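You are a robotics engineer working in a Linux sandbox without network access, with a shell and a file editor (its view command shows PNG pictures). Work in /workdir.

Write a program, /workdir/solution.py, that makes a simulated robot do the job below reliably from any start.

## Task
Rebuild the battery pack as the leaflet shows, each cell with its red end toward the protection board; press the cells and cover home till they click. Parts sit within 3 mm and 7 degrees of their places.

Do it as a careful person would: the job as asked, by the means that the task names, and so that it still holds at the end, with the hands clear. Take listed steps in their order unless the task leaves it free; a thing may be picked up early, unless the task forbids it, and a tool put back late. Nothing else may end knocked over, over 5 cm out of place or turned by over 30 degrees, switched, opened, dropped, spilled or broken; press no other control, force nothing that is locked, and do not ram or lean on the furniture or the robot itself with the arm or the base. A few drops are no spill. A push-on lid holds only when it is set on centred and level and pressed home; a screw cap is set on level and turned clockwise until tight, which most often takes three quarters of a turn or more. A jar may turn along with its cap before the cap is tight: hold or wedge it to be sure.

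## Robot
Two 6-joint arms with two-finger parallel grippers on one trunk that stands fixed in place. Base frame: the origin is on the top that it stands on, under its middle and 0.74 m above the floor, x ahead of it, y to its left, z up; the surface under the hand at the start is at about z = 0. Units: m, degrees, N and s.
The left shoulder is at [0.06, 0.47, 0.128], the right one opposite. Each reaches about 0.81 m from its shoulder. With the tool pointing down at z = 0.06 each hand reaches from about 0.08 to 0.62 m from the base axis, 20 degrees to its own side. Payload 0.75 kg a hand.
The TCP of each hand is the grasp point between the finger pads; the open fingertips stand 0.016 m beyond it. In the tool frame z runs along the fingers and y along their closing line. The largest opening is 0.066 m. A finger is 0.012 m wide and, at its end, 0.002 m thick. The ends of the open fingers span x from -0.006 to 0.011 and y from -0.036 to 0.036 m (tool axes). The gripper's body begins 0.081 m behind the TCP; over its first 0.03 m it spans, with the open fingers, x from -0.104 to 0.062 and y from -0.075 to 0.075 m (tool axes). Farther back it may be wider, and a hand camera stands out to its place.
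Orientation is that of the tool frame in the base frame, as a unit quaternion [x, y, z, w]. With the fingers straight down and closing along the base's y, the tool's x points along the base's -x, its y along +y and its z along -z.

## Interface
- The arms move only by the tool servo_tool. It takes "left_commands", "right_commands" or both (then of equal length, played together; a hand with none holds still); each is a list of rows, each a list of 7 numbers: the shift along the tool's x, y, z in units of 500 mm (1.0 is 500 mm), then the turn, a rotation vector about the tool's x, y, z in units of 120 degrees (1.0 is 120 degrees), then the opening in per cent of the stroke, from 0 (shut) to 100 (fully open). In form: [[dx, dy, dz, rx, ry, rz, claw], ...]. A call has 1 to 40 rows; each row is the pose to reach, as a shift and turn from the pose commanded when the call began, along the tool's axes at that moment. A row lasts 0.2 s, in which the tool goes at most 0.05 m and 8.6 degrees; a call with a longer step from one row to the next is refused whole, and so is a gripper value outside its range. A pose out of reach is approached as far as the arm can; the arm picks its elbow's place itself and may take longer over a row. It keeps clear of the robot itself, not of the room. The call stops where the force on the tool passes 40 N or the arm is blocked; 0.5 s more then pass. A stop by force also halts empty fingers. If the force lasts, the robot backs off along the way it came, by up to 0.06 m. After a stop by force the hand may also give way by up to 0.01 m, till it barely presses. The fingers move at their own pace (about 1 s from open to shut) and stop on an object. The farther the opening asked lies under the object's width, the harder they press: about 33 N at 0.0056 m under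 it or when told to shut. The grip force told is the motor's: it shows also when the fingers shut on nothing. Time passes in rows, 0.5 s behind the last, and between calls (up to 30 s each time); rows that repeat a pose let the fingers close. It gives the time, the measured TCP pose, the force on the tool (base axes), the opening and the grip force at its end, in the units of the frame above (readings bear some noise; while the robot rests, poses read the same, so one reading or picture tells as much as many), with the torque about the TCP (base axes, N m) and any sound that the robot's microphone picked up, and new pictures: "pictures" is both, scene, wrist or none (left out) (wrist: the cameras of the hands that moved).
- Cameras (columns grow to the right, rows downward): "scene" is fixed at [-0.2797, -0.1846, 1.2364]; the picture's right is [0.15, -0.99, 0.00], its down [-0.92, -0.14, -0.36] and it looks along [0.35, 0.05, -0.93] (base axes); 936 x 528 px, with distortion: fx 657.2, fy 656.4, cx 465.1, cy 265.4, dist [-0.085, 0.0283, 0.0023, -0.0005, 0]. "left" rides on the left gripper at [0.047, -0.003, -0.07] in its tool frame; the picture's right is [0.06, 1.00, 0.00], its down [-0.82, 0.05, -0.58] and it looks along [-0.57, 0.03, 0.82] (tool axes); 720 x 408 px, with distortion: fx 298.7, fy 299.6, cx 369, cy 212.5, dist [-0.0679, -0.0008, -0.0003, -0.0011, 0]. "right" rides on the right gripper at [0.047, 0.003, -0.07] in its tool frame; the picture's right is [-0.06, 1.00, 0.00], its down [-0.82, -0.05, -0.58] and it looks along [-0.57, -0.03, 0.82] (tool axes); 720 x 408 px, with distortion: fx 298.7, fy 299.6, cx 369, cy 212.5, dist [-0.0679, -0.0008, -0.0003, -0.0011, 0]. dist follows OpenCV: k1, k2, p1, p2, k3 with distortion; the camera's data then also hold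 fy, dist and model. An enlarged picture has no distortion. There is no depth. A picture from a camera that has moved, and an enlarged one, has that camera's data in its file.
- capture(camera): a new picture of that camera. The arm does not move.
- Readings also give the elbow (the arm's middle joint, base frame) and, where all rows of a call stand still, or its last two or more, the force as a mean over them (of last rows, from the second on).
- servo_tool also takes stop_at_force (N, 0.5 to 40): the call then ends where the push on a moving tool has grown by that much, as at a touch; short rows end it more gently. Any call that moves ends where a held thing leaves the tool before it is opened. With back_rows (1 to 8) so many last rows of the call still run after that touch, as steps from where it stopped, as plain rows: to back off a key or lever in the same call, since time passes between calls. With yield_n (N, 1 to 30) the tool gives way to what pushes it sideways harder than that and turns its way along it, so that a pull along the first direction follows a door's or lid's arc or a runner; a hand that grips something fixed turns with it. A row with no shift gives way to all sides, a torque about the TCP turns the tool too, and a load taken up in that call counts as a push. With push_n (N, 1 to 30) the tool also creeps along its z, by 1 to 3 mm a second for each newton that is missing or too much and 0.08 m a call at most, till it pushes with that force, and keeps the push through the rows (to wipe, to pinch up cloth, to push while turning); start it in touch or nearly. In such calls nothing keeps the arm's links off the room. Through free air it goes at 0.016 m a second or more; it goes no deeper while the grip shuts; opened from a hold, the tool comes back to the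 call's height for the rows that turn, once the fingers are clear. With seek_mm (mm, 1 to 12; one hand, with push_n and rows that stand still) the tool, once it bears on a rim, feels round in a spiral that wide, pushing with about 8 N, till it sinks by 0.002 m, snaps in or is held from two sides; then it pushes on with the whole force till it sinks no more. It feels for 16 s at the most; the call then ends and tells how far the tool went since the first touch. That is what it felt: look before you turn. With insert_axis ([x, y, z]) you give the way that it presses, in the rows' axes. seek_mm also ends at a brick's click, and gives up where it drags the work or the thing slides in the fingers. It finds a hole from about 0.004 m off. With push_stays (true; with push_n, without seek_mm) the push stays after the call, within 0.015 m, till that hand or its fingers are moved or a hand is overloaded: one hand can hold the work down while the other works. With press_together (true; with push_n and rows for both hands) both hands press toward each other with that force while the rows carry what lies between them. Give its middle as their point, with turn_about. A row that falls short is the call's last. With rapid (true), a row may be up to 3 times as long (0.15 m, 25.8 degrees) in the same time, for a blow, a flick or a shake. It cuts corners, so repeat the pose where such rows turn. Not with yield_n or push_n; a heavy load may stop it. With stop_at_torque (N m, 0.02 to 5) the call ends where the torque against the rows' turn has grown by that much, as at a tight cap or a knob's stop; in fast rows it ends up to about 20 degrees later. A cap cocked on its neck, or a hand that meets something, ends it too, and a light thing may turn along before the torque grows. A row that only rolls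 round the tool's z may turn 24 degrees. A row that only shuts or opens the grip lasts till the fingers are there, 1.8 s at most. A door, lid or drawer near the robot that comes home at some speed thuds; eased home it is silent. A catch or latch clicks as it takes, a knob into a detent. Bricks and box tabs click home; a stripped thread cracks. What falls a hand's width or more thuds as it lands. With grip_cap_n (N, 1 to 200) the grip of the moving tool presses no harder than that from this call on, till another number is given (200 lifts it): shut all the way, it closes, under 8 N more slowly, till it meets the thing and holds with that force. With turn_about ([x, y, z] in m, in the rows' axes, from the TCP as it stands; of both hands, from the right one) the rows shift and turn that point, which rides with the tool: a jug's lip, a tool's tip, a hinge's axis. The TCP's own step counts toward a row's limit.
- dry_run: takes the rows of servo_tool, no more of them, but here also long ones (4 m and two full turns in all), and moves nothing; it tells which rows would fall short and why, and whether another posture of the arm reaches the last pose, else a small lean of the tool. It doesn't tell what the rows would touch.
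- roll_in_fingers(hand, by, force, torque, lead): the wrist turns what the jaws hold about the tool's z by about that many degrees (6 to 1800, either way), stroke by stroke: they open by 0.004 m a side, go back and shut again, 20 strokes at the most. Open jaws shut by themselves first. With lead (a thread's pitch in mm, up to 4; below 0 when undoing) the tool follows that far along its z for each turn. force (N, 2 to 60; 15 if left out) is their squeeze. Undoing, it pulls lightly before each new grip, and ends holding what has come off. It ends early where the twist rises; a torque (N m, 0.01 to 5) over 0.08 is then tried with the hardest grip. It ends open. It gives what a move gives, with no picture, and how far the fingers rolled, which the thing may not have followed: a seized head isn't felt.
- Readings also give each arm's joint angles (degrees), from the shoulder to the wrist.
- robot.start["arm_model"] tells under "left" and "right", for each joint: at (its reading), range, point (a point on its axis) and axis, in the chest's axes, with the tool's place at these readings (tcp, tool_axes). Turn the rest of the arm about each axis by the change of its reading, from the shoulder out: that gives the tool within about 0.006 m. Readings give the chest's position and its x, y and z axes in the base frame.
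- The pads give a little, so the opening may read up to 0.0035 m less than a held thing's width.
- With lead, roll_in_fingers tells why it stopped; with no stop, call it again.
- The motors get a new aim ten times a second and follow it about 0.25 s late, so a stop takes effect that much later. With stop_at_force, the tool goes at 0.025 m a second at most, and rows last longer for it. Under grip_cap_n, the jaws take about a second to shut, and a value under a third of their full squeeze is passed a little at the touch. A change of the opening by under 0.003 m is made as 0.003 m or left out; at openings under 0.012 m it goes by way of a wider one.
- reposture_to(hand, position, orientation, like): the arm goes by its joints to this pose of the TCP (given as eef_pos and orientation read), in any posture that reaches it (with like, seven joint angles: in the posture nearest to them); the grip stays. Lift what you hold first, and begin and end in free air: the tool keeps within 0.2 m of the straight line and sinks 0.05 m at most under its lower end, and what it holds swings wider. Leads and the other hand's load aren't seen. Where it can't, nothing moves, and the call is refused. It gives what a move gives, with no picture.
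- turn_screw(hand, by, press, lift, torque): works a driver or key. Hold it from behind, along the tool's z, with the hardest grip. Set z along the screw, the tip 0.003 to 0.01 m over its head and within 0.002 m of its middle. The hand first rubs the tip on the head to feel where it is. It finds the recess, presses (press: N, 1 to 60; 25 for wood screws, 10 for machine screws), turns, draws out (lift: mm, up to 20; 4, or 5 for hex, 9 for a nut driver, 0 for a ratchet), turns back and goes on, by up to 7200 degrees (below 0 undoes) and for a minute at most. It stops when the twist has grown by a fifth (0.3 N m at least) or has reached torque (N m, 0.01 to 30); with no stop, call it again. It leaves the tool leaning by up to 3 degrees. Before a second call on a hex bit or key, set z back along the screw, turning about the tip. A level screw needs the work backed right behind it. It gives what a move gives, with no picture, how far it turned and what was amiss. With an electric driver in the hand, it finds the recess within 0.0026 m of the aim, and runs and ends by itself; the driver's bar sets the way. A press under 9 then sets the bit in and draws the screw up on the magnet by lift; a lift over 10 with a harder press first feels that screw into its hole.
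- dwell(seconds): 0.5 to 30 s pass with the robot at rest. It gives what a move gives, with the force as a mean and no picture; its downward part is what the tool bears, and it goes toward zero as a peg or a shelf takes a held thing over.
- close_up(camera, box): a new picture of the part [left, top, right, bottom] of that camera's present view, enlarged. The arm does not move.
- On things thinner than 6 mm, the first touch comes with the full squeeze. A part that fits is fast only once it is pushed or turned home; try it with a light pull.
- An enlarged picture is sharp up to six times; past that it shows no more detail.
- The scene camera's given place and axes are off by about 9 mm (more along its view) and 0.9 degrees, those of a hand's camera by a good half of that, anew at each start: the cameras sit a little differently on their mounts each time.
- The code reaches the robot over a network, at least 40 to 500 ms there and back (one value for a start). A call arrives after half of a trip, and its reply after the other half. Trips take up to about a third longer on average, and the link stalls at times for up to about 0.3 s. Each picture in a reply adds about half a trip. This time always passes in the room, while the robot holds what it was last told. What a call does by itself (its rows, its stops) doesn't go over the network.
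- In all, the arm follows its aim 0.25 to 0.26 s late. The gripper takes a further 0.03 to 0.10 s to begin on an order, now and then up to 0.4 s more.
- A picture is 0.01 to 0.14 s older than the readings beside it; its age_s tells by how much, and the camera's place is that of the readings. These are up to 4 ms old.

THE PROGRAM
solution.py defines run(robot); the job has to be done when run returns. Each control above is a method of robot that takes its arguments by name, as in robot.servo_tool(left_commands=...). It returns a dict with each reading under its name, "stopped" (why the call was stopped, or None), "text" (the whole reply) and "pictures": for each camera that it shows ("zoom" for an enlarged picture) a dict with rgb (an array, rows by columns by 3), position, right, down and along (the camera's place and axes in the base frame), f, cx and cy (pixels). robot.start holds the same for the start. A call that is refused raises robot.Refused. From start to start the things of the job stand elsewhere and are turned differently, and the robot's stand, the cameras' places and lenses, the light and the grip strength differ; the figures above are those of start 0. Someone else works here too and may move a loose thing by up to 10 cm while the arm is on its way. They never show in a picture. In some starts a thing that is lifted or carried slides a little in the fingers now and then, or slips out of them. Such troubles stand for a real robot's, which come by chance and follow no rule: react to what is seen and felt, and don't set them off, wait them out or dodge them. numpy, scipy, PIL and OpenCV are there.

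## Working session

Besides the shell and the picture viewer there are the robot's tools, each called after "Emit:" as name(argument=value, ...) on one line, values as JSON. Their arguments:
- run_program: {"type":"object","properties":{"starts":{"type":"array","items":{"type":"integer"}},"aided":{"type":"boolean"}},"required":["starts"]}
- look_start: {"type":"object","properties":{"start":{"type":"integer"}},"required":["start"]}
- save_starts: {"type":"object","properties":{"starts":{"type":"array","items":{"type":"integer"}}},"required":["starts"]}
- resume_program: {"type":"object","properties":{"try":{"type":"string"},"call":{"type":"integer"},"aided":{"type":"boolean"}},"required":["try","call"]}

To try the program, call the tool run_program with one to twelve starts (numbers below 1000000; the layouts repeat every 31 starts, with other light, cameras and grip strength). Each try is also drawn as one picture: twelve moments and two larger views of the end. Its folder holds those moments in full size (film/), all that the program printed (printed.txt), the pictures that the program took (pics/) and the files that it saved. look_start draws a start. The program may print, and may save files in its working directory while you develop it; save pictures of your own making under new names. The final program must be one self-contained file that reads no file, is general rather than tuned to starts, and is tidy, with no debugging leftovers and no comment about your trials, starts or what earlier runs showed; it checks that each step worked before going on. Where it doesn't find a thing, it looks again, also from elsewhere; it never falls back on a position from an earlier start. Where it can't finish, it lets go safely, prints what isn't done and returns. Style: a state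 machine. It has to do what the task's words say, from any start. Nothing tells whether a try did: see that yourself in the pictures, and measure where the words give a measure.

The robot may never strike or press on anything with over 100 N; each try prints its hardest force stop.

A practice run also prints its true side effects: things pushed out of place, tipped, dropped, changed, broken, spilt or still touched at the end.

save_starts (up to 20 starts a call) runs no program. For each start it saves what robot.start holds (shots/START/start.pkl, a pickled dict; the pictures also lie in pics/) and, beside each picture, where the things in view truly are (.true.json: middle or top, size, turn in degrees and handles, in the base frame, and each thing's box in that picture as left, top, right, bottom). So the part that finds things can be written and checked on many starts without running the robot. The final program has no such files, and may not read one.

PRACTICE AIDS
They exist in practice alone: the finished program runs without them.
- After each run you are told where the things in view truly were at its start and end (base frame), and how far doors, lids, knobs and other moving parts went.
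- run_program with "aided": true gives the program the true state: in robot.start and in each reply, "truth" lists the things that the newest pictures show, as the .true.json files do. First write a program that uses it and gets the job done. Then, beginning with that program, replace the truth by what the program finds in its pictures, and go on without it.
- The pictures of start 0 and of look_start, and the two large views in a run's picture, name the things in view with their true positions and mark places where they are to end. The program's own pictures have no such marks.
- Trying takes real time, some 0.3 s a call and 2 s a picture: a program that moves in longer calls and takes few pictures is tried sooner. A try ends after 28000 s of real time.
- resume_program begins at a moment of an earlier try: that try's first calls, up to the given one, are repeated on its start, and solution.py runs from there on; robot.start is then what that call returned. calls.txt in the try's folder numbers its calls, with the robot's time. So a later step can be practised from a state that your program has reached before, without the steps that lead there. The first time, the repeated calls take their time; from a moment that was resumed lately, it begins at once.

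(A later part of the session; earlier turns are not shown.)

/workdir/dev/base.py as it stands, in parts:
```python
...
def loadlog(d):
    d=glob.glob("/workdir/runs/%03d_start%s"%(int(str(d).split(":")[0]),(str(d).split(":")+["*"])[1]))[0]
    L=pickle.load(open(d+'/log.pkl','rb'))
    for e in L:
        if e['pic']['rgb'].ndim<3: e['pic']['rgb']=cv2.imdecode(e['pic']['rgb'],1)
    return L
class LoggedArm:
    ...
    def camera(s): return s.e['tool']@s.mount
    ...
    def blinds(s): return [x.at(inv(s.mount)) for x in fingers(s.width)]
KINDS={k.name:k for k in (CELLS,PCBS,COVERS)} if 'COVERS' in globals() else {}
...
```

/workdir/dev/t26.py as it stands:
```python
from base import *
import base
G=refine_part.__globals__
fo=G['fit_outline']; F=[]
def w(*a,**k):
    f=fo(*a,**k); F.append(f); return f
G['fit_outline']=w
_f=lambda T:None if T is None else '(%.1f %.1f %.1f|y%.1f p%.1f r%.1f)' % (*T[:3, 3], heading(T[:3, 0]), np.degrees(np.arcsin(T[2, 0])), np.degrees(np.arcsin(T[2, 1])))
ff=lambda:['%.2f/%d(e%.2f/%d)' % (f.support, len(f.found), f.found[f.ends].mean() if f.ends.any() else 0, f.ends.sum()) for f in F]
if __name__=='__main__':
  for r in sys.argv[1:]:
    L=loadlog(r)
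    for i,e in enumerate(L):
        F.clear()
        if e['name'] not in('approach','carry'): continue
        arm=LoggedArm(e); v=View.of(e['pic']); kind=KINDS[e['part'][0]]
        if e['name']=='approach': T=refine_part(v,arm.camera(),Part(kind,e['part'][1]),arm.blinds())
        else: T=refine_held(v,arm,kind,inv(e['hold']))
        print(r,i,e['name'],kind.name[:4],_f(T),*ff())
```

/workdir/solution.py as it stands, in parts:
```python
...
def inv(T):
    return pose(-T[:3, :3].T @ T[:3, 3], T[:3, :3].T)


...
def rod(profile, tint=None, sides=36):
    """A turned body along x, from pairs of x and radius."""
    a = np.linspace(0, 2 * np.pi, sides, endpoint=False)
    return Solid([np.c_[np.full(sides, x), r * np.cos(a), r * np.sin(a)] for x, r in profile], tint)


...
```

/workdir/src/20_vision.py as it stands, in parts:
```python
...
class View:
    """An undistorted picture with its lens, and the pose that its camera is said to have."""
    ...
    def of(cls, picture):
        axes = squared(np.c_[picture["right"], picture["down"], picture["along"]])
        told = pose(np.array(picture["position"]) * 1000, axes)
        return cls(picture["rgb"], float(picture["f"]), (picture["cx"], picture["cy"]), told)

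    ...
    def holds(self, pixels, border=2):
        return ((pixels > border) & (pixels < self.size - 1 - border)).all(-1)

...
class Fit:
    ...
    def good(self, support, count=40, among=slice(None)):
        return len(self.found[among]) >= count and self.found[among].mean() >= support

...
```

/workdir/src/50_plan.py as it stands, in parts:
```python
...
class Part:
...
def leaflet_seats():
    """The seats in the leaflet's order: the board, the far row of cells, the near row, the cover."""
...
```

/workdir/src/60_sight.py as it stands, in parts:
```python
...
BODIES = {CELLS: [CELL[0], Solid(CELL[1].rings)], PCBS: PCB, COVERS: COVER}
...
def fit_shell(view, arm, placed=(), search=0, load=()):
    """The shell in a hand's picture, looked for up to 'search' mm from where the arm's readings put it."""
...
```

```bash
cd /workdir/dev; cat > t29.py <<'EOF'
from t26 import *
from t26 import _f
for r in sys.argv[1:]:
    L=loadlog(r)
    for i,e in enumerate(L):
        if e['name'] not in('inspect','check'): continue
        arm=LoggedArm(e); v=View.of(e['pic'])
        placed=[Part(KINDS[k],T) for k,T in e['placed']]
        fit=fit_shell(v,arm,placed); cam=inv(fit.T) if fit.good(.5,100) else arm.camera()
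        print(r,i,e['name'],'shell %.2f'%fit.support)
        for seat in leaflet_seats()[:(-1 if e['name']=='inspect' else 8)]:
            if e['name']=='check' and (seat.kind.name!=e['part'][0]): continue
            out=[]
            for S in (BODIES[seat.kind],seat.kind.solids)[:1+seat.kind.round]:
                F.clear(); f=G['fit_outline'](v,S,inv(cam)@seat.poses[0],[2]*6,[2,1.5,1,1],arm.blinds(),spacing=2)
                out+=[*ff(),seat.holds(cam@f.T),_f(cam@f.T)]
            print('    ',seat.name[:18],*out)
EOF
python t29.py 14 15:0 15:13 | cut -c1-220
```

```text
14 17 check shell 0.92
     protection board 0.92/544(e0.91/179) True (104.1 -0.3 17.9|y-90.0 p0.2 r0.1)
14 34 inspect shell 0.89
     protection board 0.00/0(e0.00/0) True (104.1 0.0 18.0|y-90.0 p0.0 r0.0)
     cell 1 of the far  1.00/131(e1.00/17) False (57.1 14.6 29.1|y0.0 p-1.2 r0.3) 1.00/131(e1.00/17) False (57.1 14.6 29.1|y0.0 p-1.2 r0.3)
     cell 2 of the far  0.95/94(e1.00/15) True (-11.7 14.8 27.7|y-0.3 p0.1 r0.2) 0.90/155(e0.76/51) False (-11.2 14.6 28.7|y-0.6 p0.6 r0.3)
     cell 3 of the far  0.79/61(e0.93/15) True (-81.4 15.0 26.2|y-0.6 p0.3 r0.1) 0.72/107(e0.67/46) True (-80.9 14.9 26.3|y-0.4 p-0.3 r0.1)
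     cell 1 of the near 0.99/126(e0.94/17) False (57.1 -14.3 29.2|y0.4 p-1.3 r-0.1) 0.99/126(e0.94/17) False (57.1 -14.3 29.2|y0.4 p-1.3 r-0.1)
     cell 2 of the near 0.92/96(e1.00/16) True (-12.1 -15.2 27.4|y0.3 p0.2 r-0.1) 0.84/156(e0.71/51) True (-11.7 -15.1 27.7|y0.2 p-0.2 r-0.1)
     cell 3 of the near 0.77/62(e1.00/15) True (-81.6 -15.2 26.2|y0.6 p0.3 r-0.0) 0.69/107(e0.68/47) True (-81.2 -15.3 26.2|y0.3 p-0.3 r-0.0)
14 35 inspect shell 0.86
     protection board 0.72/184(e0.82/60) True (104.0 -0.2 19.1|y-90.1 p0.5 r0.0)
     cell 1 of the far  0.98/131(e1.00/20) True (56.7 14.9 27.5|y0.1 p-0.4 r0.1) 0.96/185(e0.96/51) True (56.7 14.8 28.1|y-0.1 p1.0 r0.1)
     cell 2 of the far  0.77/26(e0.00/1) True (-13.0 15.1 26.0|y-0.1 p-0.0 r0.0) 0.72/96(e0.58/43) True (-12.4 15.1 26.7|y-1.1 p-0.1 r0.1)
     cell 3 of the far  0.00/0(e0.00/0) True (-82.0 15.0 26.0|y0.0 p0.0 r0.0) 0.00/0(e0.00/0) True (-82.0 15.0 26.0|y0.0 p0.0 r0.0)
     cell 1 of the near 0.65/111(e1.00/4) False (55.7 -14.6 28.4|y0.0 p-0.5 r-0.0) 0.79/170(e0.90/39) False (56.9 -14.5 29.4|y0.2 p0.1 r0.0)
     cell 2 of the near 0.00/0(e0.00/0) True (-13.0 -15.0 26.0|y0.0 p0.0 r0.0) 0.43/14(e0.30/10) True (-12.9 -14.6 25.9|y0.2 p-0.0 r0.0)
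     cell 3 of the near 0.00/0(e0.00/0) True (-82.0 -15.0 26.0|y0.0 p0.0 r0.0) 0.00/0(e0.00/0) True (-82.0 -15.0 26.0|y0.0 p0.0 r0.0)
14 36 inspect shell 0.91
     protection board 0.22/23(e0.42/12) True (103.9 0.1 17.9|y-89.9 p0.0 r0.0)
     cell 1 of the far  0.84/95(e0.63/27) True (55.6 15.2 27.3|y0.3 p-0.3 r-0.2) 0.81/112(e0.61/36) True (55.7 15.2 27.2|y0.2 p-0.3 r-0.2)
     cell 2 of the far  1.00/120(e1.00/30) True (-13.1 14.9 26.8|y-0.5 p-0.0 r-0.1) 0.93/152(e0.81/43) True (-13.1 14.9 26.7|y-0.4 p-0.0 r-0.2)
     cell 3 of the far  0.92/111(e0.83/6) True (-81.3 14.9 27.7|y-0.5 p0.1 r-0.2) 0.83/169(e0.57/40) True (-81.4 14.9 27.9|y-0.6 p0.6 r-0.3)
     cell 1 of the near 0.58/48(e0.47/15) True (56.1 -15.4 26.5|y-0.4 p-0.0 r0.0) 0.58/48(e0.47/15) True (56.1 -15.4 26.5|y-0.4 p-0.0 r0.0)
     cell 2 of the near 0.76/128(e1.00/33) True (-12.9 -15.3 26.4|y0.4 p-0.3 r0.0) 0.78/162(e0.94/48) True (-13.0 -15.4 26.2|y0.3 p-0.5 r0.0)
     cell 3 of the near 0.79/53(e0.00/0) True (-82.0 -14.6 27.2|y-1.2 p0.4 r0.0) 0.79/117(e0.61/38) True (-81.4 -14.6 27.8|y-0.6 p0.5 r0.1)
14 39 check shell 0.25
     cover 0.81/747(e1.00/79) False (1.9 1.8 21.2|y0.1 p0.2 r0.1)
14 40 inspect shell 0.29
     protection board 0.14/127(e0.06/49) True (104.4 -0.4 18.3|y-90.0 p-0.1 r-0.1)
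     cell 1 of the far  0.11/99(e0.00/35) True (56.0 14.0 25.7|y0.3 p0.1 r-0.0) 0.09/127(e0.00/53) True (56.0 14.0 25.7|y0.3 p0.1 r-0.0)
     cell 2 of the far  0.16/159(e0.03/39) True (-13.1 13.8 25.7|y0.1 p0.0 r-0.0) 0.12/197(e0.00/57) True (-13.1 13.8 25.7|y0.1 p0.0 r-0.0)
     cell 3 of the far  0.00/10(e0.00/1) True (-82.0 15.0 26.0|y-0.0 p0.0 r-0.0) 0.07/97(e0.00/46) True (-82.0 13.9 25.7|y-0.2 p-0.0 r-0.0)
     cell 1 of the near 0.00/100(e0.00/35) True (56.0 -15.0 26.0|y-0.0 p0.0 r-0.0) 0.00/128(e0.00/52) True (56.0 -15.0 26.0|y-0.0 p0.0 r-0.0)
     cell 2 of the near 0.00/161(e0.00/39) True (-13.0 -15.0 26.0|y-0.0 p0.0 r-0.0) 0.00/198(e0.00/56) True (-13.0 -15.0 26.0|y-0.0 p0.0 r-0.0)
     cell 3 of the near 0.00/2(e0.00/0) True (-82.0 -15.0 26.0|y-0.0 p0.0 r-0.0) 0.00/64(e0.00/22) True (-82.0 -15.0 26.0|y-0.0 p0.0 r-0.0)
14 41 inspect shell 0.29
     protection board 0.17/199(e0.11/79) True (103.8 0.0 17.9|y-89.6 p0.1 r0.1)
     cell 1 of the far  0.00/119(e0.00/30) True (56.0 15.0 26.0|y-0.0 p-0.0 r0.0) 0.00/158(e0.00/45) True (56.0 15.0 26.0|y-0.0 p-0.0 r0.0)
     cell 2 of the far  0.00/30(e0.00/0) True (-13.0 15.0 26.0|y-0.0 p-0.0 r0.0) 0.00/78(e0.00/30) True (-13.0 15.0 26.0|y-0.0 p-0.0 r0.0)
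     cell 3 of the far  0.00/0(e0.00/0) True (-82.0 15.0 26.0|y-0.0 p-0.0 r0.0) 0.00/0(e0.00/0) True (-82.0 15.0 26.0|y-0.0 p-0.0 r0.0)
     cell 1 of the near 0.00/127(e0.00/34) True (56.0 -15.0 26.0|y-0.0 p-0.0 r0.0) 0.00/169(e0.00/51) True (56.0 -15.0 26.0|y-0.0 p-0.0 r0.0)
     cell 2 of the near 0.00/25(e0.00/0) True (-13.0 -15.0 26.0|y-0.0 p-0.0 r0.0) 0.00/74(e0.00/30) True (-13.0 -15.0 26.0|y-0.0 p-0.0 r0.0)
     cell 3 of the near 0.00/0(e0.00/0) True (-82.0 -15.0 26.0|y-0.0 p-0.0 r0.0) 0.00/0(e0.00/0) True (-82.0 -15.0 26.0|y-0.0 p-0.0 r0.0)
14 42 inspect shell 0.25
     protection board 0.15/131(e0.10/52) True (104.5 0.5 18.3|y-89.9 p0.2 r-0.1)
     cell 1 of the far  0.00/98(e0.00/30) True (56.0 15.0 26.0|y-0.0 p0.0 r-0.0) 0.00/127(e0.00/46) True (56.0 15.0 26.0|y-0.0 p0.0 r-0.0)
     cell 2 of the far  0.00/126(e0.00/31) True (-13.0 15.0 26.0|y-0.0 p0.0 r-0.0) 0.00/159(e0.00/45) True (-13.0 15.0 26.0|y-0.0 p0.0 r-0.0)
     cell 3 of the far  0.00/59(e0.00/0) True (-82.0 15.0 26.0|y-0.0 p0.0 r-0.0) 0.00/121(e0.00/35) True (-82.0 15.0 26.0|y0.0 p-0.0 r0.0)
     cell 1 of the near 0.00/99(e0.00/30) True (56.0 -15.0 26.0|y-0.0 p0.0 r-0.0) 0.00/128(e0.00/45) True (56.0 -15.0 26.0|y-0.0 p0.0 r-0.0)
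     cell 2 of the near 0.00/128(e0.00/32) True (-13.0 -15.0 26.0|y-0.0 p0.0 r-0.0) 0.00/161(e0.00/46) True (-13.0 -15.0 26.0|y-0.0 p0.0 r-0.0)
     cell 3 of the near 0.00/54(e0.00/0) True (-82.0 -15.0 26.0|y-0.0 p0.0 r-0.0) 0.00/117(e0.00/36) True (-82.0 -15.0 26.0|y-0.0 p0.0 r-0.0)
14 43 inspect shell 0.32
     protection board 0.16/119(e0.12/49) True (104.0 -0.4 17.9|y-90.0 p-0.1 r0.0)
     cell 1 of the far  0.00/83(e0.00/32) True (56.0 15.0 26.0|y0.0 p0.0 r0.0) 0.00/109(e0.00/49) True (56.0 15.0 26.0|y0.0 p0.0 r0.0)
     cell 2 of the far  0.00/99(e0.00/30) True (-13.0 15.0 26.0|y-0.0 p-0.0 r-0.0) 0.00/129(e0.00/47) True (-13.0 15.0 26.0|y-0.0 p-0.0 r-0.0)
     cell 3 of the far  0.00/127(e0.00/31) True (-82.0 15.0 26.0|y0.0 p0.0 r0.0) 0.00/159(e0.00/45) True (-82.0 15.0 26.0|y0.0 p0.0 r0.0)
     cell 1 of the near 0.00/84(e0.00/32) True (56.0 -15.0 26.0|y0.0 p0.0 r0.0) 0.00/111(e0.00/49) True (56.0 -15.0 26.0|y0.0 p0.0 r0.0)
     cell 2 of the near 0.00/100(e0.00/31) True (-13.0 -15.0 26.0|y0.0 p0.0 r0.0) 0.00/129(e0.00/47) True (-13.0 -15.0 26.0|y0.0 p0.0 r0.0)
     cell 3 of the near 0.00/129(e0.00/32) True (-82.0 -15.0 26.0|y0.0 p0.0 r0.0) 0.00/162(e0.00/46) True (-82.0 -15.0 26.0|y0.0 p0.0 r0.0)
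14 44 inspect shell 0.35
     protection board 0.17/179(e0.14/74) True (104.3 0.3 18.1|y-90.1 p0.0 r-0.0)
     cell 1 of the far  0.02/111(e0.00/28) True (56.0 15.1 26.0|y-0.0 p-0.0 r-0.0) 0.01/148(e0.00/43) True (56.0 15.1 26.0|y-0.0 p-0.0 r-0.0)
     cell 2 of the far  0.21/81(e0.00/16) True (-13.0 14.9 26.0|y0.1 p0.0 r0.0) 0.13/126(e0.00/44) True (-13.0 14.9 26.0|y0.1 p0.0 r0.0)
     cell 3 of the far  0.69/16(e1.00/1) True (-82.0 14.8 25.9|y-0.0 p-0.0 r0.0) 0.19/57(e0.03/29) True (-82.0 14.8 25.9|y-0.0 p-0.0 r0.0)
     cell 1 of the near 0.00/117(e0.00/30) True (56.0 -15.0 26.0|y-0.0 p-0.0 r0.0) 0.00/155(e0.00/45) True (56.0 -15.0 26.0|y-0.0 p-0.0 r0.0)
     cell 2 of the near 0.00/34(e0.00/0) True (-13.0 -15.0 26.0|y-0.0 p-0.0 r0.0) 0.00/82(e0.00/30) True (-13.0 -15.0 26.0|y-0.0 p-0.0 r0.0)
     cell 3 of the near 0.00/0(e0.00/0) True (-82.0 -15.0 26.0|y-0.0 p-0.0 r0.0) 0.00/0(e0.00/0) True (-82.0 -15.0 26.0|y-0.0 p-0.0 r0.0)
14 45 inspect shell 0.28
     protection board 0.15/130(e0.10/51) True (104.5 -0.6 18.3|y-90.0 p-0.2 r-0.1)
     cell 1 of the far  0.05/99(e0.00/30) True (56.0 14.3 25.8|y0.3 p0.1 r0.0) 0.04/127(e0.00/45) True (56.0 14.3 25.8|y0.3 p0.1 r0.0)
     cell 2 of the far  0.19/127(e0.00/31) True (-13.0 13.9 25.7|y0.1 p0.0 r0.0) 0.15/160(e0.00/45) True (-13.0 14.0 25.7|y0.2 p0.1 r0.0)
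     cell 3 of the far  0.24/63(e0.00/0) True (-82.0 13.9 25.7|y-0.3 p-0.1 r0.0) 0.12/125(e0.00/35) True (-82.0 13.9 25.7|y-0.3 p-0.1 r0.0)
     cell 1 of the near 0.00/99(e0.00/30) True (56.0 -15.0 26.0|y-0.0 p0.0 r-0.0) 0.00/127(e0.00/45) True (56.0 -15.0 26.0|y-0.0 p0.0 r-0.0)
     cell 2 of the near 0.00/127(e0.00/31) True (-13.0 -15.0 26.0|y-0.0 p0.0 r-0.0) 0.00/160(e0.00/45) True (-13.0 -15.0 26.0|y-0.0 p0.0 r-0.0)
     cell 3 of the near 0.00/58(e0.00/0) True (-82.0 -15.0 26.0|y-0.0 p0.0 r-0.0) 0.03/121(e0.11/35) True (-81.5 -14.9 25.9|y-0.0 p0.0 r0.0)
14 46 inspect shell 0.36
     protection board 0.14/116(e0.06/48) True (104.2 0.4 18.3|y-90.0 p0.1 r-0.0)
     cell 1 of the far  0.15/82(e0.03/31) True (56.0 14.0 25.7|y0.3 p0.1 r0.0) 0.11/108(e0.02/48) True (56.0 14.0 25.7|y0.3 p0.1 r0.0)
     cell 2 of the far  0.13/97(e0.07/30) True (-12.9 13.8 25.7|y-0.1 p-0.0 r0.0) 0.10/125(e0.04/45) True (-12.9 13.8 25.7|y-0.1 p0.0 r0.0)
     cell 3 of the far  0.01/123(e0.00/30) True (-82.0 14.7 25.9|y0.1 p0.0 r0.0) 0.05/156(e0.07/44) True (-81.5 14.3 26.0|y-0.2 p-0.0 r0.0)
     cell 1 of the near 0.00/82(e0.00/31) True (56.0 -15.0 26.0|y-0.0 p0.0 r0.0) 0.00/107(e0.00/47) True (56.0 -15.0 26.0|y-0.0 p0.0 r0.0)
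     cell 2 of the near 0.00/97(e0.00/30) True (-13.0 -15.0 26.0|y-0.0 p0.0 r0.0) 0.00/126(e0.00/46) True (-13.0 -15.0 26.0|y-0.0 p0.0 r0.0)
     cell 3 of the near 0.00/123(e0.00/30) True (-82.0 -15.0 26.0|y-0.0 p0.0 r0.0) 0.00/155(e0.00/44) True (-82.0 -15.0 26.0|y-0.0 p0.0 r0.0)
15:0 17 check shell 0.93
     protection board 0.99/515(e1.00/167) True (103.8 -0.1 17.5|y-89.6 p-0.5 r0.5)
15:0 20 check shell 0.95
     protection board 0.88/512(e0.96/166) True (103.8 0.5 17.5|y-89.9 p-0.4 r0.5)
15:0 23 check shell 0.94
     protection board 0.87/517(e0.98/168) True (103.7 0.5 17.6|y-89.9 p-0.4 r0.3)
15:0 26 check shell 0.94
     protection board 0.87/510(e0.96/165) True (103.9 0.5 17.5|y-89.6 p-0.4 r0.5)
15:0 29 check shell 0.95
     protection board 0.87/513(e0.98/164) True (103.8 0.3 17.7|y-89.9 p-0.4 r0.4)
15:0 32 check shell 0.94
     protection board 0.88/517(e0.98/169) True (103.8 0.5 17.6|y-89.9 p-0.4 r0.3)
15:0 35 check shell 0.94
     protection board 0.99/513(e1.00/165) True (103.8 -0.2 17.7|y-89.8 p-0.6 r0.4)
15:0 38 check shell 0.94
     protection board 0.87/513(e0.96/164) True (104.2 0.2 17.6|y-89.2 p-0.5 r0.5)
15:0 51 inspect shell 0.91
     protection board 0.26/112(e0.12/43) True (104.0 0.2 18.0|y-90.0 p-0.1 r-0.1)
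     cell 1 of the far  0.79/86(e0.50/30) True (56.1 14.8 26.0|y-0.1 p0.0 r-0.0) 0.73/110(e0.53/45) True (56.1 14.8 26.1|y-0.2 p0.2 r-0.0)
     cell 2 of the far  0.86/129(e0.50/34) True (-12.2 14.7 27.9|y0.6 p0.1 r-0.1) 0.81/161(e0.41/49) True (-12.2 14.7 27.9|y0.6 p0.1 r-0.1)
     cell 3 of the far  0.98/52(e0.00/0) True (-82.0 14.9 26.5|y-0.2 p0.1 r-0.0) 0.89/121(e0.68/37) True (-82.0 14.9 26.9|y-0.3 p0.5 r-0.0)
     cell 1 of the near 0.79/86(e0.53/30) True (55.4 -14.9 26.8|y0.6 p-0.3 r0.0) 0.78/112(e0.60/45) True (55.3 -14.9 26.9|y0.7 p0.0 r0.0)
     cell 2 of the near 0.88/128(e0.55/33) True (-12.3 -15.0 27.6|y-0.3 p0.2 r0.1) 0.84/161(e0.47/49) True (-12.3 -15.0 27.8|y-0.3 p0.2 r0.1)
     cell 3 of the near 1.00/58(e0.00/0) True (-82.0 -14.8 27.6|y-0.1 p0.3 r0.1) 0.89/126(e0.68/37) True (-82.0 -14.8 27.5|y-0.3 p0.3 r0.1)
15:0 52 inspect shell 0.94
     protection board 0.78/179(e0.81/57) True (104.2 0.0 18.2|y-89.7 p0.0 r-0.1)
     cell 1 of the far  0.99/99(e0.00/0) True (56.0 14.8 27.4|y0.1 p-0.0 r0.0) 0.95/154(e0.91/32) True (56.8 14.8 27.7|y-0.2 p1.6 r0.0)
     cell 2 of the far  0.00/0(e0.00/0) True (-13.0 15.0 26.0|y0.0 p0.0 r-0.0) 0.00/0(e0.00/0) True (-13.0 15.0 26.0|y0.0 p0.0 r-0.0)
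     cell 3 of the far  0.00/0(e0.00/0) True (-82.0 15.0 26.0|y0.0 p0.0 r-0.0) 0.00/0(e0.00/0) True (-82.0 15.0 26.0|y0.0 p0.0 r-0.0)
     cell 1 of the near 0.98/101(e0.00/0) True (56.0 -14.8 28.1|y1.1 p-0.1 r-0.1) 0.96/159(e0.91/32) False (56.8 -14.8 28.3|y1.1 p1.0 r-0.1)
     cell 2 of the near 0.00/0(e0.00/0) True (-13.0 -15.0 26.0|y0.0 p0.0 r-0.0) 0.00/0(e0.00/0) True (-13.0 -15.0 26.0|y0.0 p0.0 r-0.0)
     cell 3 of the near 0.00/0(e0.00/0) True (-82.0 -15.0 26.0|y0.0 p0.0 r-0.0) 0.00/0(e0.00/0) True (-82.0 -15.0 26.0|y0.0 p0.0 r-0.0)
15:0 53 inspect shell 0.89
     protection board 0.38/126(e0.42/52) True (104.1 0.1 18.0|y-89.6 p-0.0 r-0.1)
     cell 1 of the far  0.92/98(e0.76/29) True (56.1 14.9 26.6|y-0.0 p-0.6 r-0.1) 0.87/126(e0.77/44) True (55.9 14.9 26.9|y-0.0 p-0.2 r-0.1)
     cell 2 of the far  1.00/126(e1.00/31) True (-13.0 15.0 26.4|y0.7 p0.1 r-0.1) 0.97/158(e0.91/44) True (-13.0 15.0 26.6|y0.7 p0.5 r-0.1)
     cell 3 of the far  0.96/45(e0.00/0) True (-82.0 15.0 26.8|y-0.2 p0.2 r0.1) 0.85/109(e0.63/35) True (-81.8 15.0 26.9|y-0.4 p0.2 r0.2)
     cell 1 of the near 0.81/98(e0.66/29) True (55.5 -14.7 26.8|y0.5 p-0.2 r0.1) 0.78/126(e0.64/44) True (55.3 -14.7 27.1|y0.5 p0.2 r0.1)
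     cell 2 of the near 0.93/126(e0.97/30) True (-13.0 -15.0 26.6|y-0.4 p0.1 r0.2) 0.90/158(e0.91/43) True (-13.0 -15.0 26.4|y-0.4 p0.2 r0.2)
     cell 3 of the near 0.96/50(e0.00/0) True (-82.0 -14.5 27.5|y0.1 p0.3 r0.1) 0.78/115(e0.61/36) True (-81.4 -14.5 27.6|y-0.1 p0.3 r0.2)
15:13 16 check shell 0.88
     protection board 0.84/513(e0.90/165) True (104.5 0.2 18.3|y-90.0 p-0.1 r-0.1)
15:13 27 check shell 0.84
     cell 1 of the far  0.86/99(e0.64/28) False (56.0 14.6 28.4|y-0.6 p-0.8 r0.2) 0.86/99(e0.64/28) False (56.0 14.6 28.4|y-0.6 p-0.8 r0.2)
     cell 2 of the far  1.00/272(e1.00/66) True (-12.9 14.8 27.1|y-0.2 p1.2 r0.5) 0.94/342(e0.78/94) True (-12.9 14.8 27.0|y-0.3 p0.9 r0.5)
     cell 3 of the far  0.00/0(e0.00/0) True (-82.0 15.0 26.0|y-0.0 p0.0 r-0.0) 0.84/94(e0.64/36) True (-81.2 14.8 27.2|y-0.9 p0.6 r0.1)
     cell 1 of the near 0.17/103(e0.61/28) True (56.5 -15.0 26.1|y0.0 p0.2 r-0.0) 0.17/103(e0.61/28) True (56.5 -15.0 26.1|y0.0 p0.2 r-0.0)
     cell 2 of the near 0.60/272(e0.82/65) True (-13.8 -15.2 25.5|y-0.3 p1.0 r0.0) 0.66/350(e0.61/96) False (-12.5 -15.0 30.1|y-0.3 p0.1 r0.0)
     cell 3 of the near 0.00/0(e0.00/0) True (-82.0 -15.0 26.0|y-0.0 p0.0 r-0.0) 0.65/84(e0.38/34) True (-81.1 -15.1 27.6|y0.1 p0.7 r0.0)
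15:13 28 check shell 0.84
     cell 1 of the far  0.85/97(e0.57/28) False (56.1 14.6 28.5|y-0.4 p-0.9 r0.2) 0.85/97(e0.57/28) False (56.1 14.6 28.5|y-0.4 p-0.9 r0.2)
     cell 2 of the far  1.00/267(e1.00/65) True (-12.9 14.8 26.9|y-0.1 p0.8 r0.4) 0.93/335(e0.77/93) True (-12.9 14.8 26.9|y-0.2 p0.8 r0.5)
     cell 3 of the far  0.25/8(e0.00/0) True (-82.0 14.7 26.0|y-0.1 p-0.0 r-0.0) 0.82/111(e0.69/45) True (-81.1 14.7 27.7|y-0.8 p1.0 r0.1)
     cell 1 of the near 0.12/100(e0.41/27) True (56.7 -14.8 26.2|y0.0 p0.1 r-0.0) 0.12/100(e0.41/27) True (56.7 -14.8 26.2|y0.0 p0.1 r-0.0)
     cell 2 of the near 0.63/266(e0.78/64) True (-13.8 -15.3 25.7|y-0.1 p0.9 r0.1) 0.57/340(e0.46/94) False (-12.9 -15.1 28.8|y-0.3 p-0.3 r0.0)
     cell 3 of the near 0.00/1(e0.00/0) True (-82.0 -15.0 26.0|y-0.0 p0.0 r-0.0) 0.60/92(e0.34/35) True (-81.0 -15.1 28.0|y0.0 p0.9 r0.1)
15:13 33 inspect shell 0.89
     protection board 0.13/122(e0.11/46) True (104.2 -0.0 18.1|y-90.0 p-0.0 r0.0)
     cell 1 of the far  0.74/98(e0.47/36) True (55.4 14.5 26.6|y-0.4 p-0.3 r-0.2) 0.79/127(e0.67/54) True (55.0 14.5 27.0|y-0.7 p0.4 r-0.2)
     cell 2 of the far  0.94/163(e0.95/41) True (-12.9 15.0 26.3|y-0.3 p0.2 r-0.4) 0.86/201(e0.80/59) True (-12.9 15.1 26.3|y-0.4 p0.2 r-0.4)
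     cell 3 of the far  0.00/0(e0.00/0) True (-82.0 15.0 26.0|y0.0 p-0.0 r-0.0) 0.77/61(e0.36/22) True (-82.0 14.8 26.5|y-0.2 p0.2 r-0.1)
     cell 1 of the near 0.55/97(e0.49/35) True (55.7 -14.6 26.1|y0.0 p0.1 r0.0) 0.63/126(e0.66/53) True (55.4 -14.7 26.5|y-0.4 p0.6 r0.0)
     cell 2 of the near 0.86/162(e0.57/40) True (-12.9 -14.9 27.2|y-0.0 p-0.3 r0.2) 0.87/198(e0.79/58) True (-12.9 -14.9 26.3|y0.2 p-0.5 r0.2)
     cell 3 of the near 0.50/2(e0.00/0) True (-82.0 -15.4 26.1|y-0.1 p0.0 r0.0) 0.79/71(e0.50/24) True (-81.7 -15.3 26.8|y0.2 p0.4 r0.0)
15:13 34 inspect shell 0.88
     protection board 0.58/175(e0.71/58) True (104.1 0.1 19.0|y-90.1 p0.0 r-0.5)
     cell 1 of the far  1.00/102(e0.00/0) True (55.8 14.8 28.1|y-1.0 p-0.3 r-0.0) 0.90/157(e0.65/31) False (56.2 14.8 28.2|y-0.9 p-0.5 r-0.0)
     cell 2 of the far  0.00/0(e0.00/0) True (-13.0 15.0 26.0|y0.0 p0.0 r-0.0) 0.00/0(e0.00/0) True (-13.0 15.0 26.0|y0.0 p0.0 r-0.0)
     cell 3 of the far  0.00/0(e0.00/0) True (-82.0 15.0 26.0|y0.0 p0.0 r-0.0) 0.00/0(e0.00/0) True (-82.0 15.0 26.0|y0.0 p0.0 r-0.0)
     cell 1 of the near 0.60/106(e0.00/0) True (56.0 -15.1 26.8|y0.3 p0.0 r-0.1) 0.72/159(e0.93/30) True (56.5 -15.1 27.2|y0.4 p1.4 r-0.1)
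     cell 2 of the near 0.00/0(e0.00/0) True (-13.0 -15.0 26.0|y0.0 p0.0 r-0.0) 0.00/0(e0.00/0) True (-13.0 -15.0 26.0|y0.0 p0.0 r-0.0)
     cell 3 of the near 0.00/0(e0.00/0) True (-82.0 -15.0 26.0|y0.0 p0.0 r-0.0) 0.00/0(e0.00/0) True (-82.0 -15.0 26.0|y0.0 p0.0 r-0.0)
15:13 35 inspect shell 0.85
     protection board 0.51/127(e0.52/50) True (104.8 -0.1 18.3|y-89.9 p-0.0 r0.6)
     cell 1 of the far  0.70/99(e0.66/29) True (55.9 15.0 26.6|y0.5 p-0.0 r-0.0) 0.81/129(e0.70/44) True (55.4 15.2 27.5|y-0.9 p0.3 r-0.0)
     cell 2 of the far  1.00/129(e1.00/31) True (-13.0 15.0 26.7|y-0.1 p0.1 r-0.1) 0.96/162(e0.89/45) True (-13.0 14.9 26.6|y-0.2 p0.2 r-0.1)
     cell 3 of the far  0.91/44(e0.00/0) True (-82.0 15.0 26.7|y-0.2 p0.1 r-0.0) 0.81/108(e0.58/36) True (-81.7 15.0 26.9|y-0.5 p0.2 r-0.1)
     cell 1 of the near 0.85/99(e0.62/29) True (55.5 -14.5 27.0|y-0.3 p-0.1 r0.1) 0.74/128(e0.59/44) True (55.4 -14.6 27.1|y-0.2 p0.1 r0.1)
     cell 2 of the near 0.73/128(e1.00/31) True (-13.0 -14.8 26.5|y-0.2 p-0.2 r0.1) 0.80/161(e0.82/45) True (-13.0 -14.7 26.8|y0.1 p0.0 r0.2)
     cell 3 of the near 0.56/48(e0.00/0) True (-82.0 -14.9 27.0|y0.1 p0.2 r0.1) 0.57/113(e0.51/37) True (-81.6 -14.9 26.9|y0.1 p0.3 r0.1)
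15:13 36 inspect shell 0.89
     protection board 0.21/114(e0.13/46) True (104.5 -0.0 18.4|y-90.2 p-0.4 r-0.2)
     cell 1 of the far  0.81/81(e0.53/30) True (55.5 15.0 26.4|y-0.9 p-0.4 r-0.1) 0.80/106(e0.67/46) True (55.5 14.9 26.5|y-1.1 p0.2 r-0.1)
     cell 2 of the far  0.84/96(e0.69/29) True (-13.2 15.0 26.0|y0.3 p-0.3 r0.0) 0.74/125(e0.57/44) True (-13.3 14.9 26.2|y0.3 p-0.3 r0.0)
     cell 3 of the far  0.94/124(e0.73/30) True (-82.1 15.3 25.9|y-0.2 p-0.1 r0.0) 0.89/156(e0.67/43) True (-82.1 15.2 25.9|y-0.3 p0.1 r0.0)
     cell 1 of the near 0.76/80(e0.57/30) True (55.4 -15.0 26.3|y-0.1 p-0.1 r-0.0) 0.76/105(e0.70/46) True (55.4 -15.1 26.4|y-0.1 p0.2 r-0.0)
     cell 2 of the near 0.89/96(e0.62/29) True (-13.4 -15.0 26.4|y-0.3 p-0.5 r-0.0) 0.81/123(e0.56/43) True (-13.4 -15.0 26.4|y-0.4 p-0.4 r-0.0)
     cell 3 of the near 0.92/122(e0.67/30) True (-82.2 -15.3 26.6|y-0.2 p0.1 r-0.1) 0.88/156(e0.70/43) True (-82.8 -15.2 28.1|y-0.2 p0.0 r-0.0)
15:13 44 inspect shell 0.86
     protection board 0.00/0(e0.00/0) True (104.1 -0.0 18.0|y-90.0 p0.0 r-0.0)
     cell 1 of the far  1.00/143(e1.00/17) False (56.0 14.3 29.1|y-0.8 p-0.4 r-0.4) 1.00/143(e1.00/17) False (56.0 14.3 29.1|y-0.8 p-0.4 r-0.4)
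     cell 2 of the far  0.88/104(e1.00/16) True (-12.1 14.3 27.7|y-0.5 p-0.1 r-0.3) 0.86/166(e0.75/52) True (-12.4 14.5 27.8|y-0.1 p0.8 r-0.4)
     cell 3 of the far  0.89/74(e0.94/17) True (-81.6 14.9 26.4|y-0.0 p0.1 r-0.1) 0.81/124(e0.73/51) True (-80.9 14.9 26.7|y-0.1 p-0.1 r-0.2)
     cell 1 of the near 1.00/139(e1.00/17) False (56.2 -14.8 28.5|y0.1 p-0.7 r0.2) 1.00/139(e1.00/17) False (56.2 -14.8 28.5|y0.1 p-0.7 r0.2)
     cell 2 of the near 0.98/106(e1.00/17) True (-11.9 -15.0 28.1|y-0.2 p0.1 r0.2) 0.96/167(e0.94/53) True (-12.5 -15.0 27.6|y-0.2 p0.4 r0.3)
     cell 3 of the near 0.89/74(e0.94/18) True (-81.5 -15.2 26.5|y0.5 p0.3 r0.1) 0.80/127(e0.70/53) True (-81.1 -15.3 26.5|y0.2 p-0.2 r0.1)
```

```bash
cd /workdir/dev; cat > t30.py <<'EOF'
from t26 import *
D=[]
for r,ids in (('14',(34,35,36)),('15:0',(51,52,53)),('15:13',(27,33,34,35,36,44))):
    L=loadlog(r)
    for i in ids:
        e=L[i]; arm=LoggedArm(e); v=View.of(e['pic'])
        placed=[Part(KINDS[k],T) for k,T in e['placed']]
        fit=fit_shell(v,arm,placed); D.append((r,i,v,inv(fit.T),arm))
for R in (9.1,9.2,9.3):
    S=[rod([(-32.5, R-1), (-31.5, R), (20.5, R)], "green"), rod([(20.5, R), (31.5, R), (32.5, R-1)], "red")]
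    Z={}
    for r,i,v,cam,arm in D:
        for seat in leaflet_seats()[1:7]:
            f=fo(v,S,inv(cam)@seat.poses[0],[2,2,5,2,2,2],[2,1.5,1,1],arm.blinds(),spacing=2)
            if f.good(.8,120): Z.setdefault(r,[]).append(((cam@f.T)[2,3],f.support,np.linalg.norm(f.T[:3,3])))
    for r in Z: print(R,r,np.array(Z[r]).mean(0),np.array(Z[r]).std(0)[0].round(2),np.array(Z[r])[:,0].round(1))
EOF
python t30.py; grep -h "width" ../runs/015*/log.txt | cut -c1-16 | sort | uniq -c | head -30
```

```text
9.1 14 [ 29.51   0.93 140.46] 1.74 [30.1 30.1 30.5 28.3 28.3 33.  26.9 29. ]
9.1 15:0 [ 27.87   0.9  147.41] 0.97 [27.5 28.9 28.3 28.5 29.7 27.3 26.6 27.5 26.7]
9.1 15:13 [ 28.01   0.89 141.67] 1.55 [27.1 26.3 26.5 29.6 31.5 29.5 26.9 26.9 25.9 28.5 29.6 29.  26.9 29.4 27.9 26.8]
9.2 14 [ 28.13   0.93 142.59] 1.42 [28.5 29.4 28.6 27.4 27.8 31.1 26.4 27.5 26.4]
9.2 15:0 [ 26.54   0.91 146.04] 0.72 [26.1 26.2 25.4 26.9 27.  28.2 26.5 26.2 26.3]
9.2 15:13 [ 27.25   0.89 144.51] 1.13 [26.7 27.6 25.9 26.1 27.9 29.2 28.9 26.3 26.9 27.  25.6 25.9 29.4 28.3 26.6 28.  27.5 26.8]
9.3 14 [ 27.2    0.92 143.55] 1.28 [27.  28.5 27.6 26.4 26.4 30.1 26.  26.3 26.3]
9.3 15:0 [ 25.58   0.92 148.08] 0.72 [24.6 24.5 25.6 25.5 26.9 25.8 25.9 25.9]
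9.3 15:13 [ 26.83   0.88 145.52] 1.53 [26.1 31.2 27.3 25.5 25.7 25.9 29.8 27.9 25.9 26.5 25.7 25.1 25.5 28.3 27.5 26.1 26.6 27.  26.3]
      8    width 17.00 h
      5    width 17.20 h
      7    width 20.80 h
      1    width 57.40 h
      1    width 57.50 h
      1    width 58.00 h
      1    width 7.80 he
      1    width 8.00 he
```

```bash
cd /workdir; grep -h "commanded pose" runs/*/log.txt runs/*/printed.txt | cut -c1-330 | head -8; grep -h "  ! call" runs/01[345]*/log.txt | grep -v snap | cut -c1-300 | head -20; grep -h "dry" runs/01[345]*/log.txt | cut -c1-300 | head
```

```text
   ! call 398 right stopped in row 3 (right hand): the held thing left the tool; the commanded pose is now the measured one ['stopped in row 3 (right hand): the held thing left the tool; the commanded pose is now the measured one'] [ 0.   0.1 -0.6]
   ! call 291 left None [] [ 2.7 -4.  21.9]
   ! call 374 right None [] [  5.7 -13.6  17.1]
   ! call 375 right None [] [  8.6 -15.3  19.6]
   ! call 398 right stopped in row 3 (right hand): the held thing left the tool; the commanded pose is now the measured one ['stopped in row 3 (right hand): the held thing left the tool; the commanded pose is now the measured one'] [ 0.   0.1 -0.6]
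   ! call 258 left None [] [-1.1  0.5 25. ]
   ! call 259 left None [] [-2.9  6.  25.1]
   ! call 260 left None [] [-3.2  4.8 31.9]
   ! call 261 left None [] [ 0.  -2.5 39.4]
   ! call 276 left None [] [-3.1  5.6 26.1]
   ! call 277 left None [] [-2.4  4.6 31.9]
   ! call 421 right None [] [ 2.7 -0.2 22.4]
   ! call 439 right None [] [ 3.3  0.8 21.9]
   ! call 450 right None [] [ -5.2 -11.3  20. ]
   ! call 500 right None [] [ 1.4  0.9 24.6]
   dry right hand would fall short: row 38, 39, 40 (row 38: joint 6 at its end (1 is at the shoulder); short by 0.002 m and 74.0 degrees; another posture of the arm reaches the last pose)
   dry left hand would fall short: row 39, 40 (row 39: joint 6 at its end (1 is at the shoulder); short by 0.002 m and 40.0 degrees; another posture of the arm reaches the last pose)
   dry left hand would fall short: row 40 (row 40: joint 6 at its end (1 is at the shoulder); short by 0.002 m and 27.0 degrees; another posture of the arm reaches the last pose)
   dry right hand would fall short: row 40 (row 40: joint 6 at its end (1 is at the shoulder); short by 0.002 m and 33.0 degrees; another posture of the arm reaches the last pose)
   dry right hand would fall short: row 40 (row 40: joint 6 at its end (1 is at the shoulder); short by 0.001 m and 25.0 degrees; another posture of the arm reaches the last pose)
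   dry right hand would fall short: row 40 (row 40: joint 6 at its end (1 is at the shoulder); short by 0.001 m and 25.0 degrees; another posture of the arm reaches the last pose)
   dry right hand would fall short: row 40 (row 40: joint 6 at its end (1 is at the shoulder); short by 0.001 m and 25.0 degrees; another posture of the arm reaches the last pose)
   dry right hand would fall short: row 37, 38, 39, 40 (row 37: joint 6 at its end (1 is at the shoulder); short by 0.002 m and 154.0 degrees; another posture of the arm reaches the last pose)
   dry right hand would fall short: row 40 (row 40: joint 6 at its end (1 is at the shoulder); short by 0.003 m and 30.0 degrees; another posture of the arm reaches the last pose)
   dry right hand would fall short: row 40 (row 40: joint 6 at its end (1 is at the shoulder); short by 0.001 m and 40.0 degrees; another posture of the arm reaches the last pose)
```

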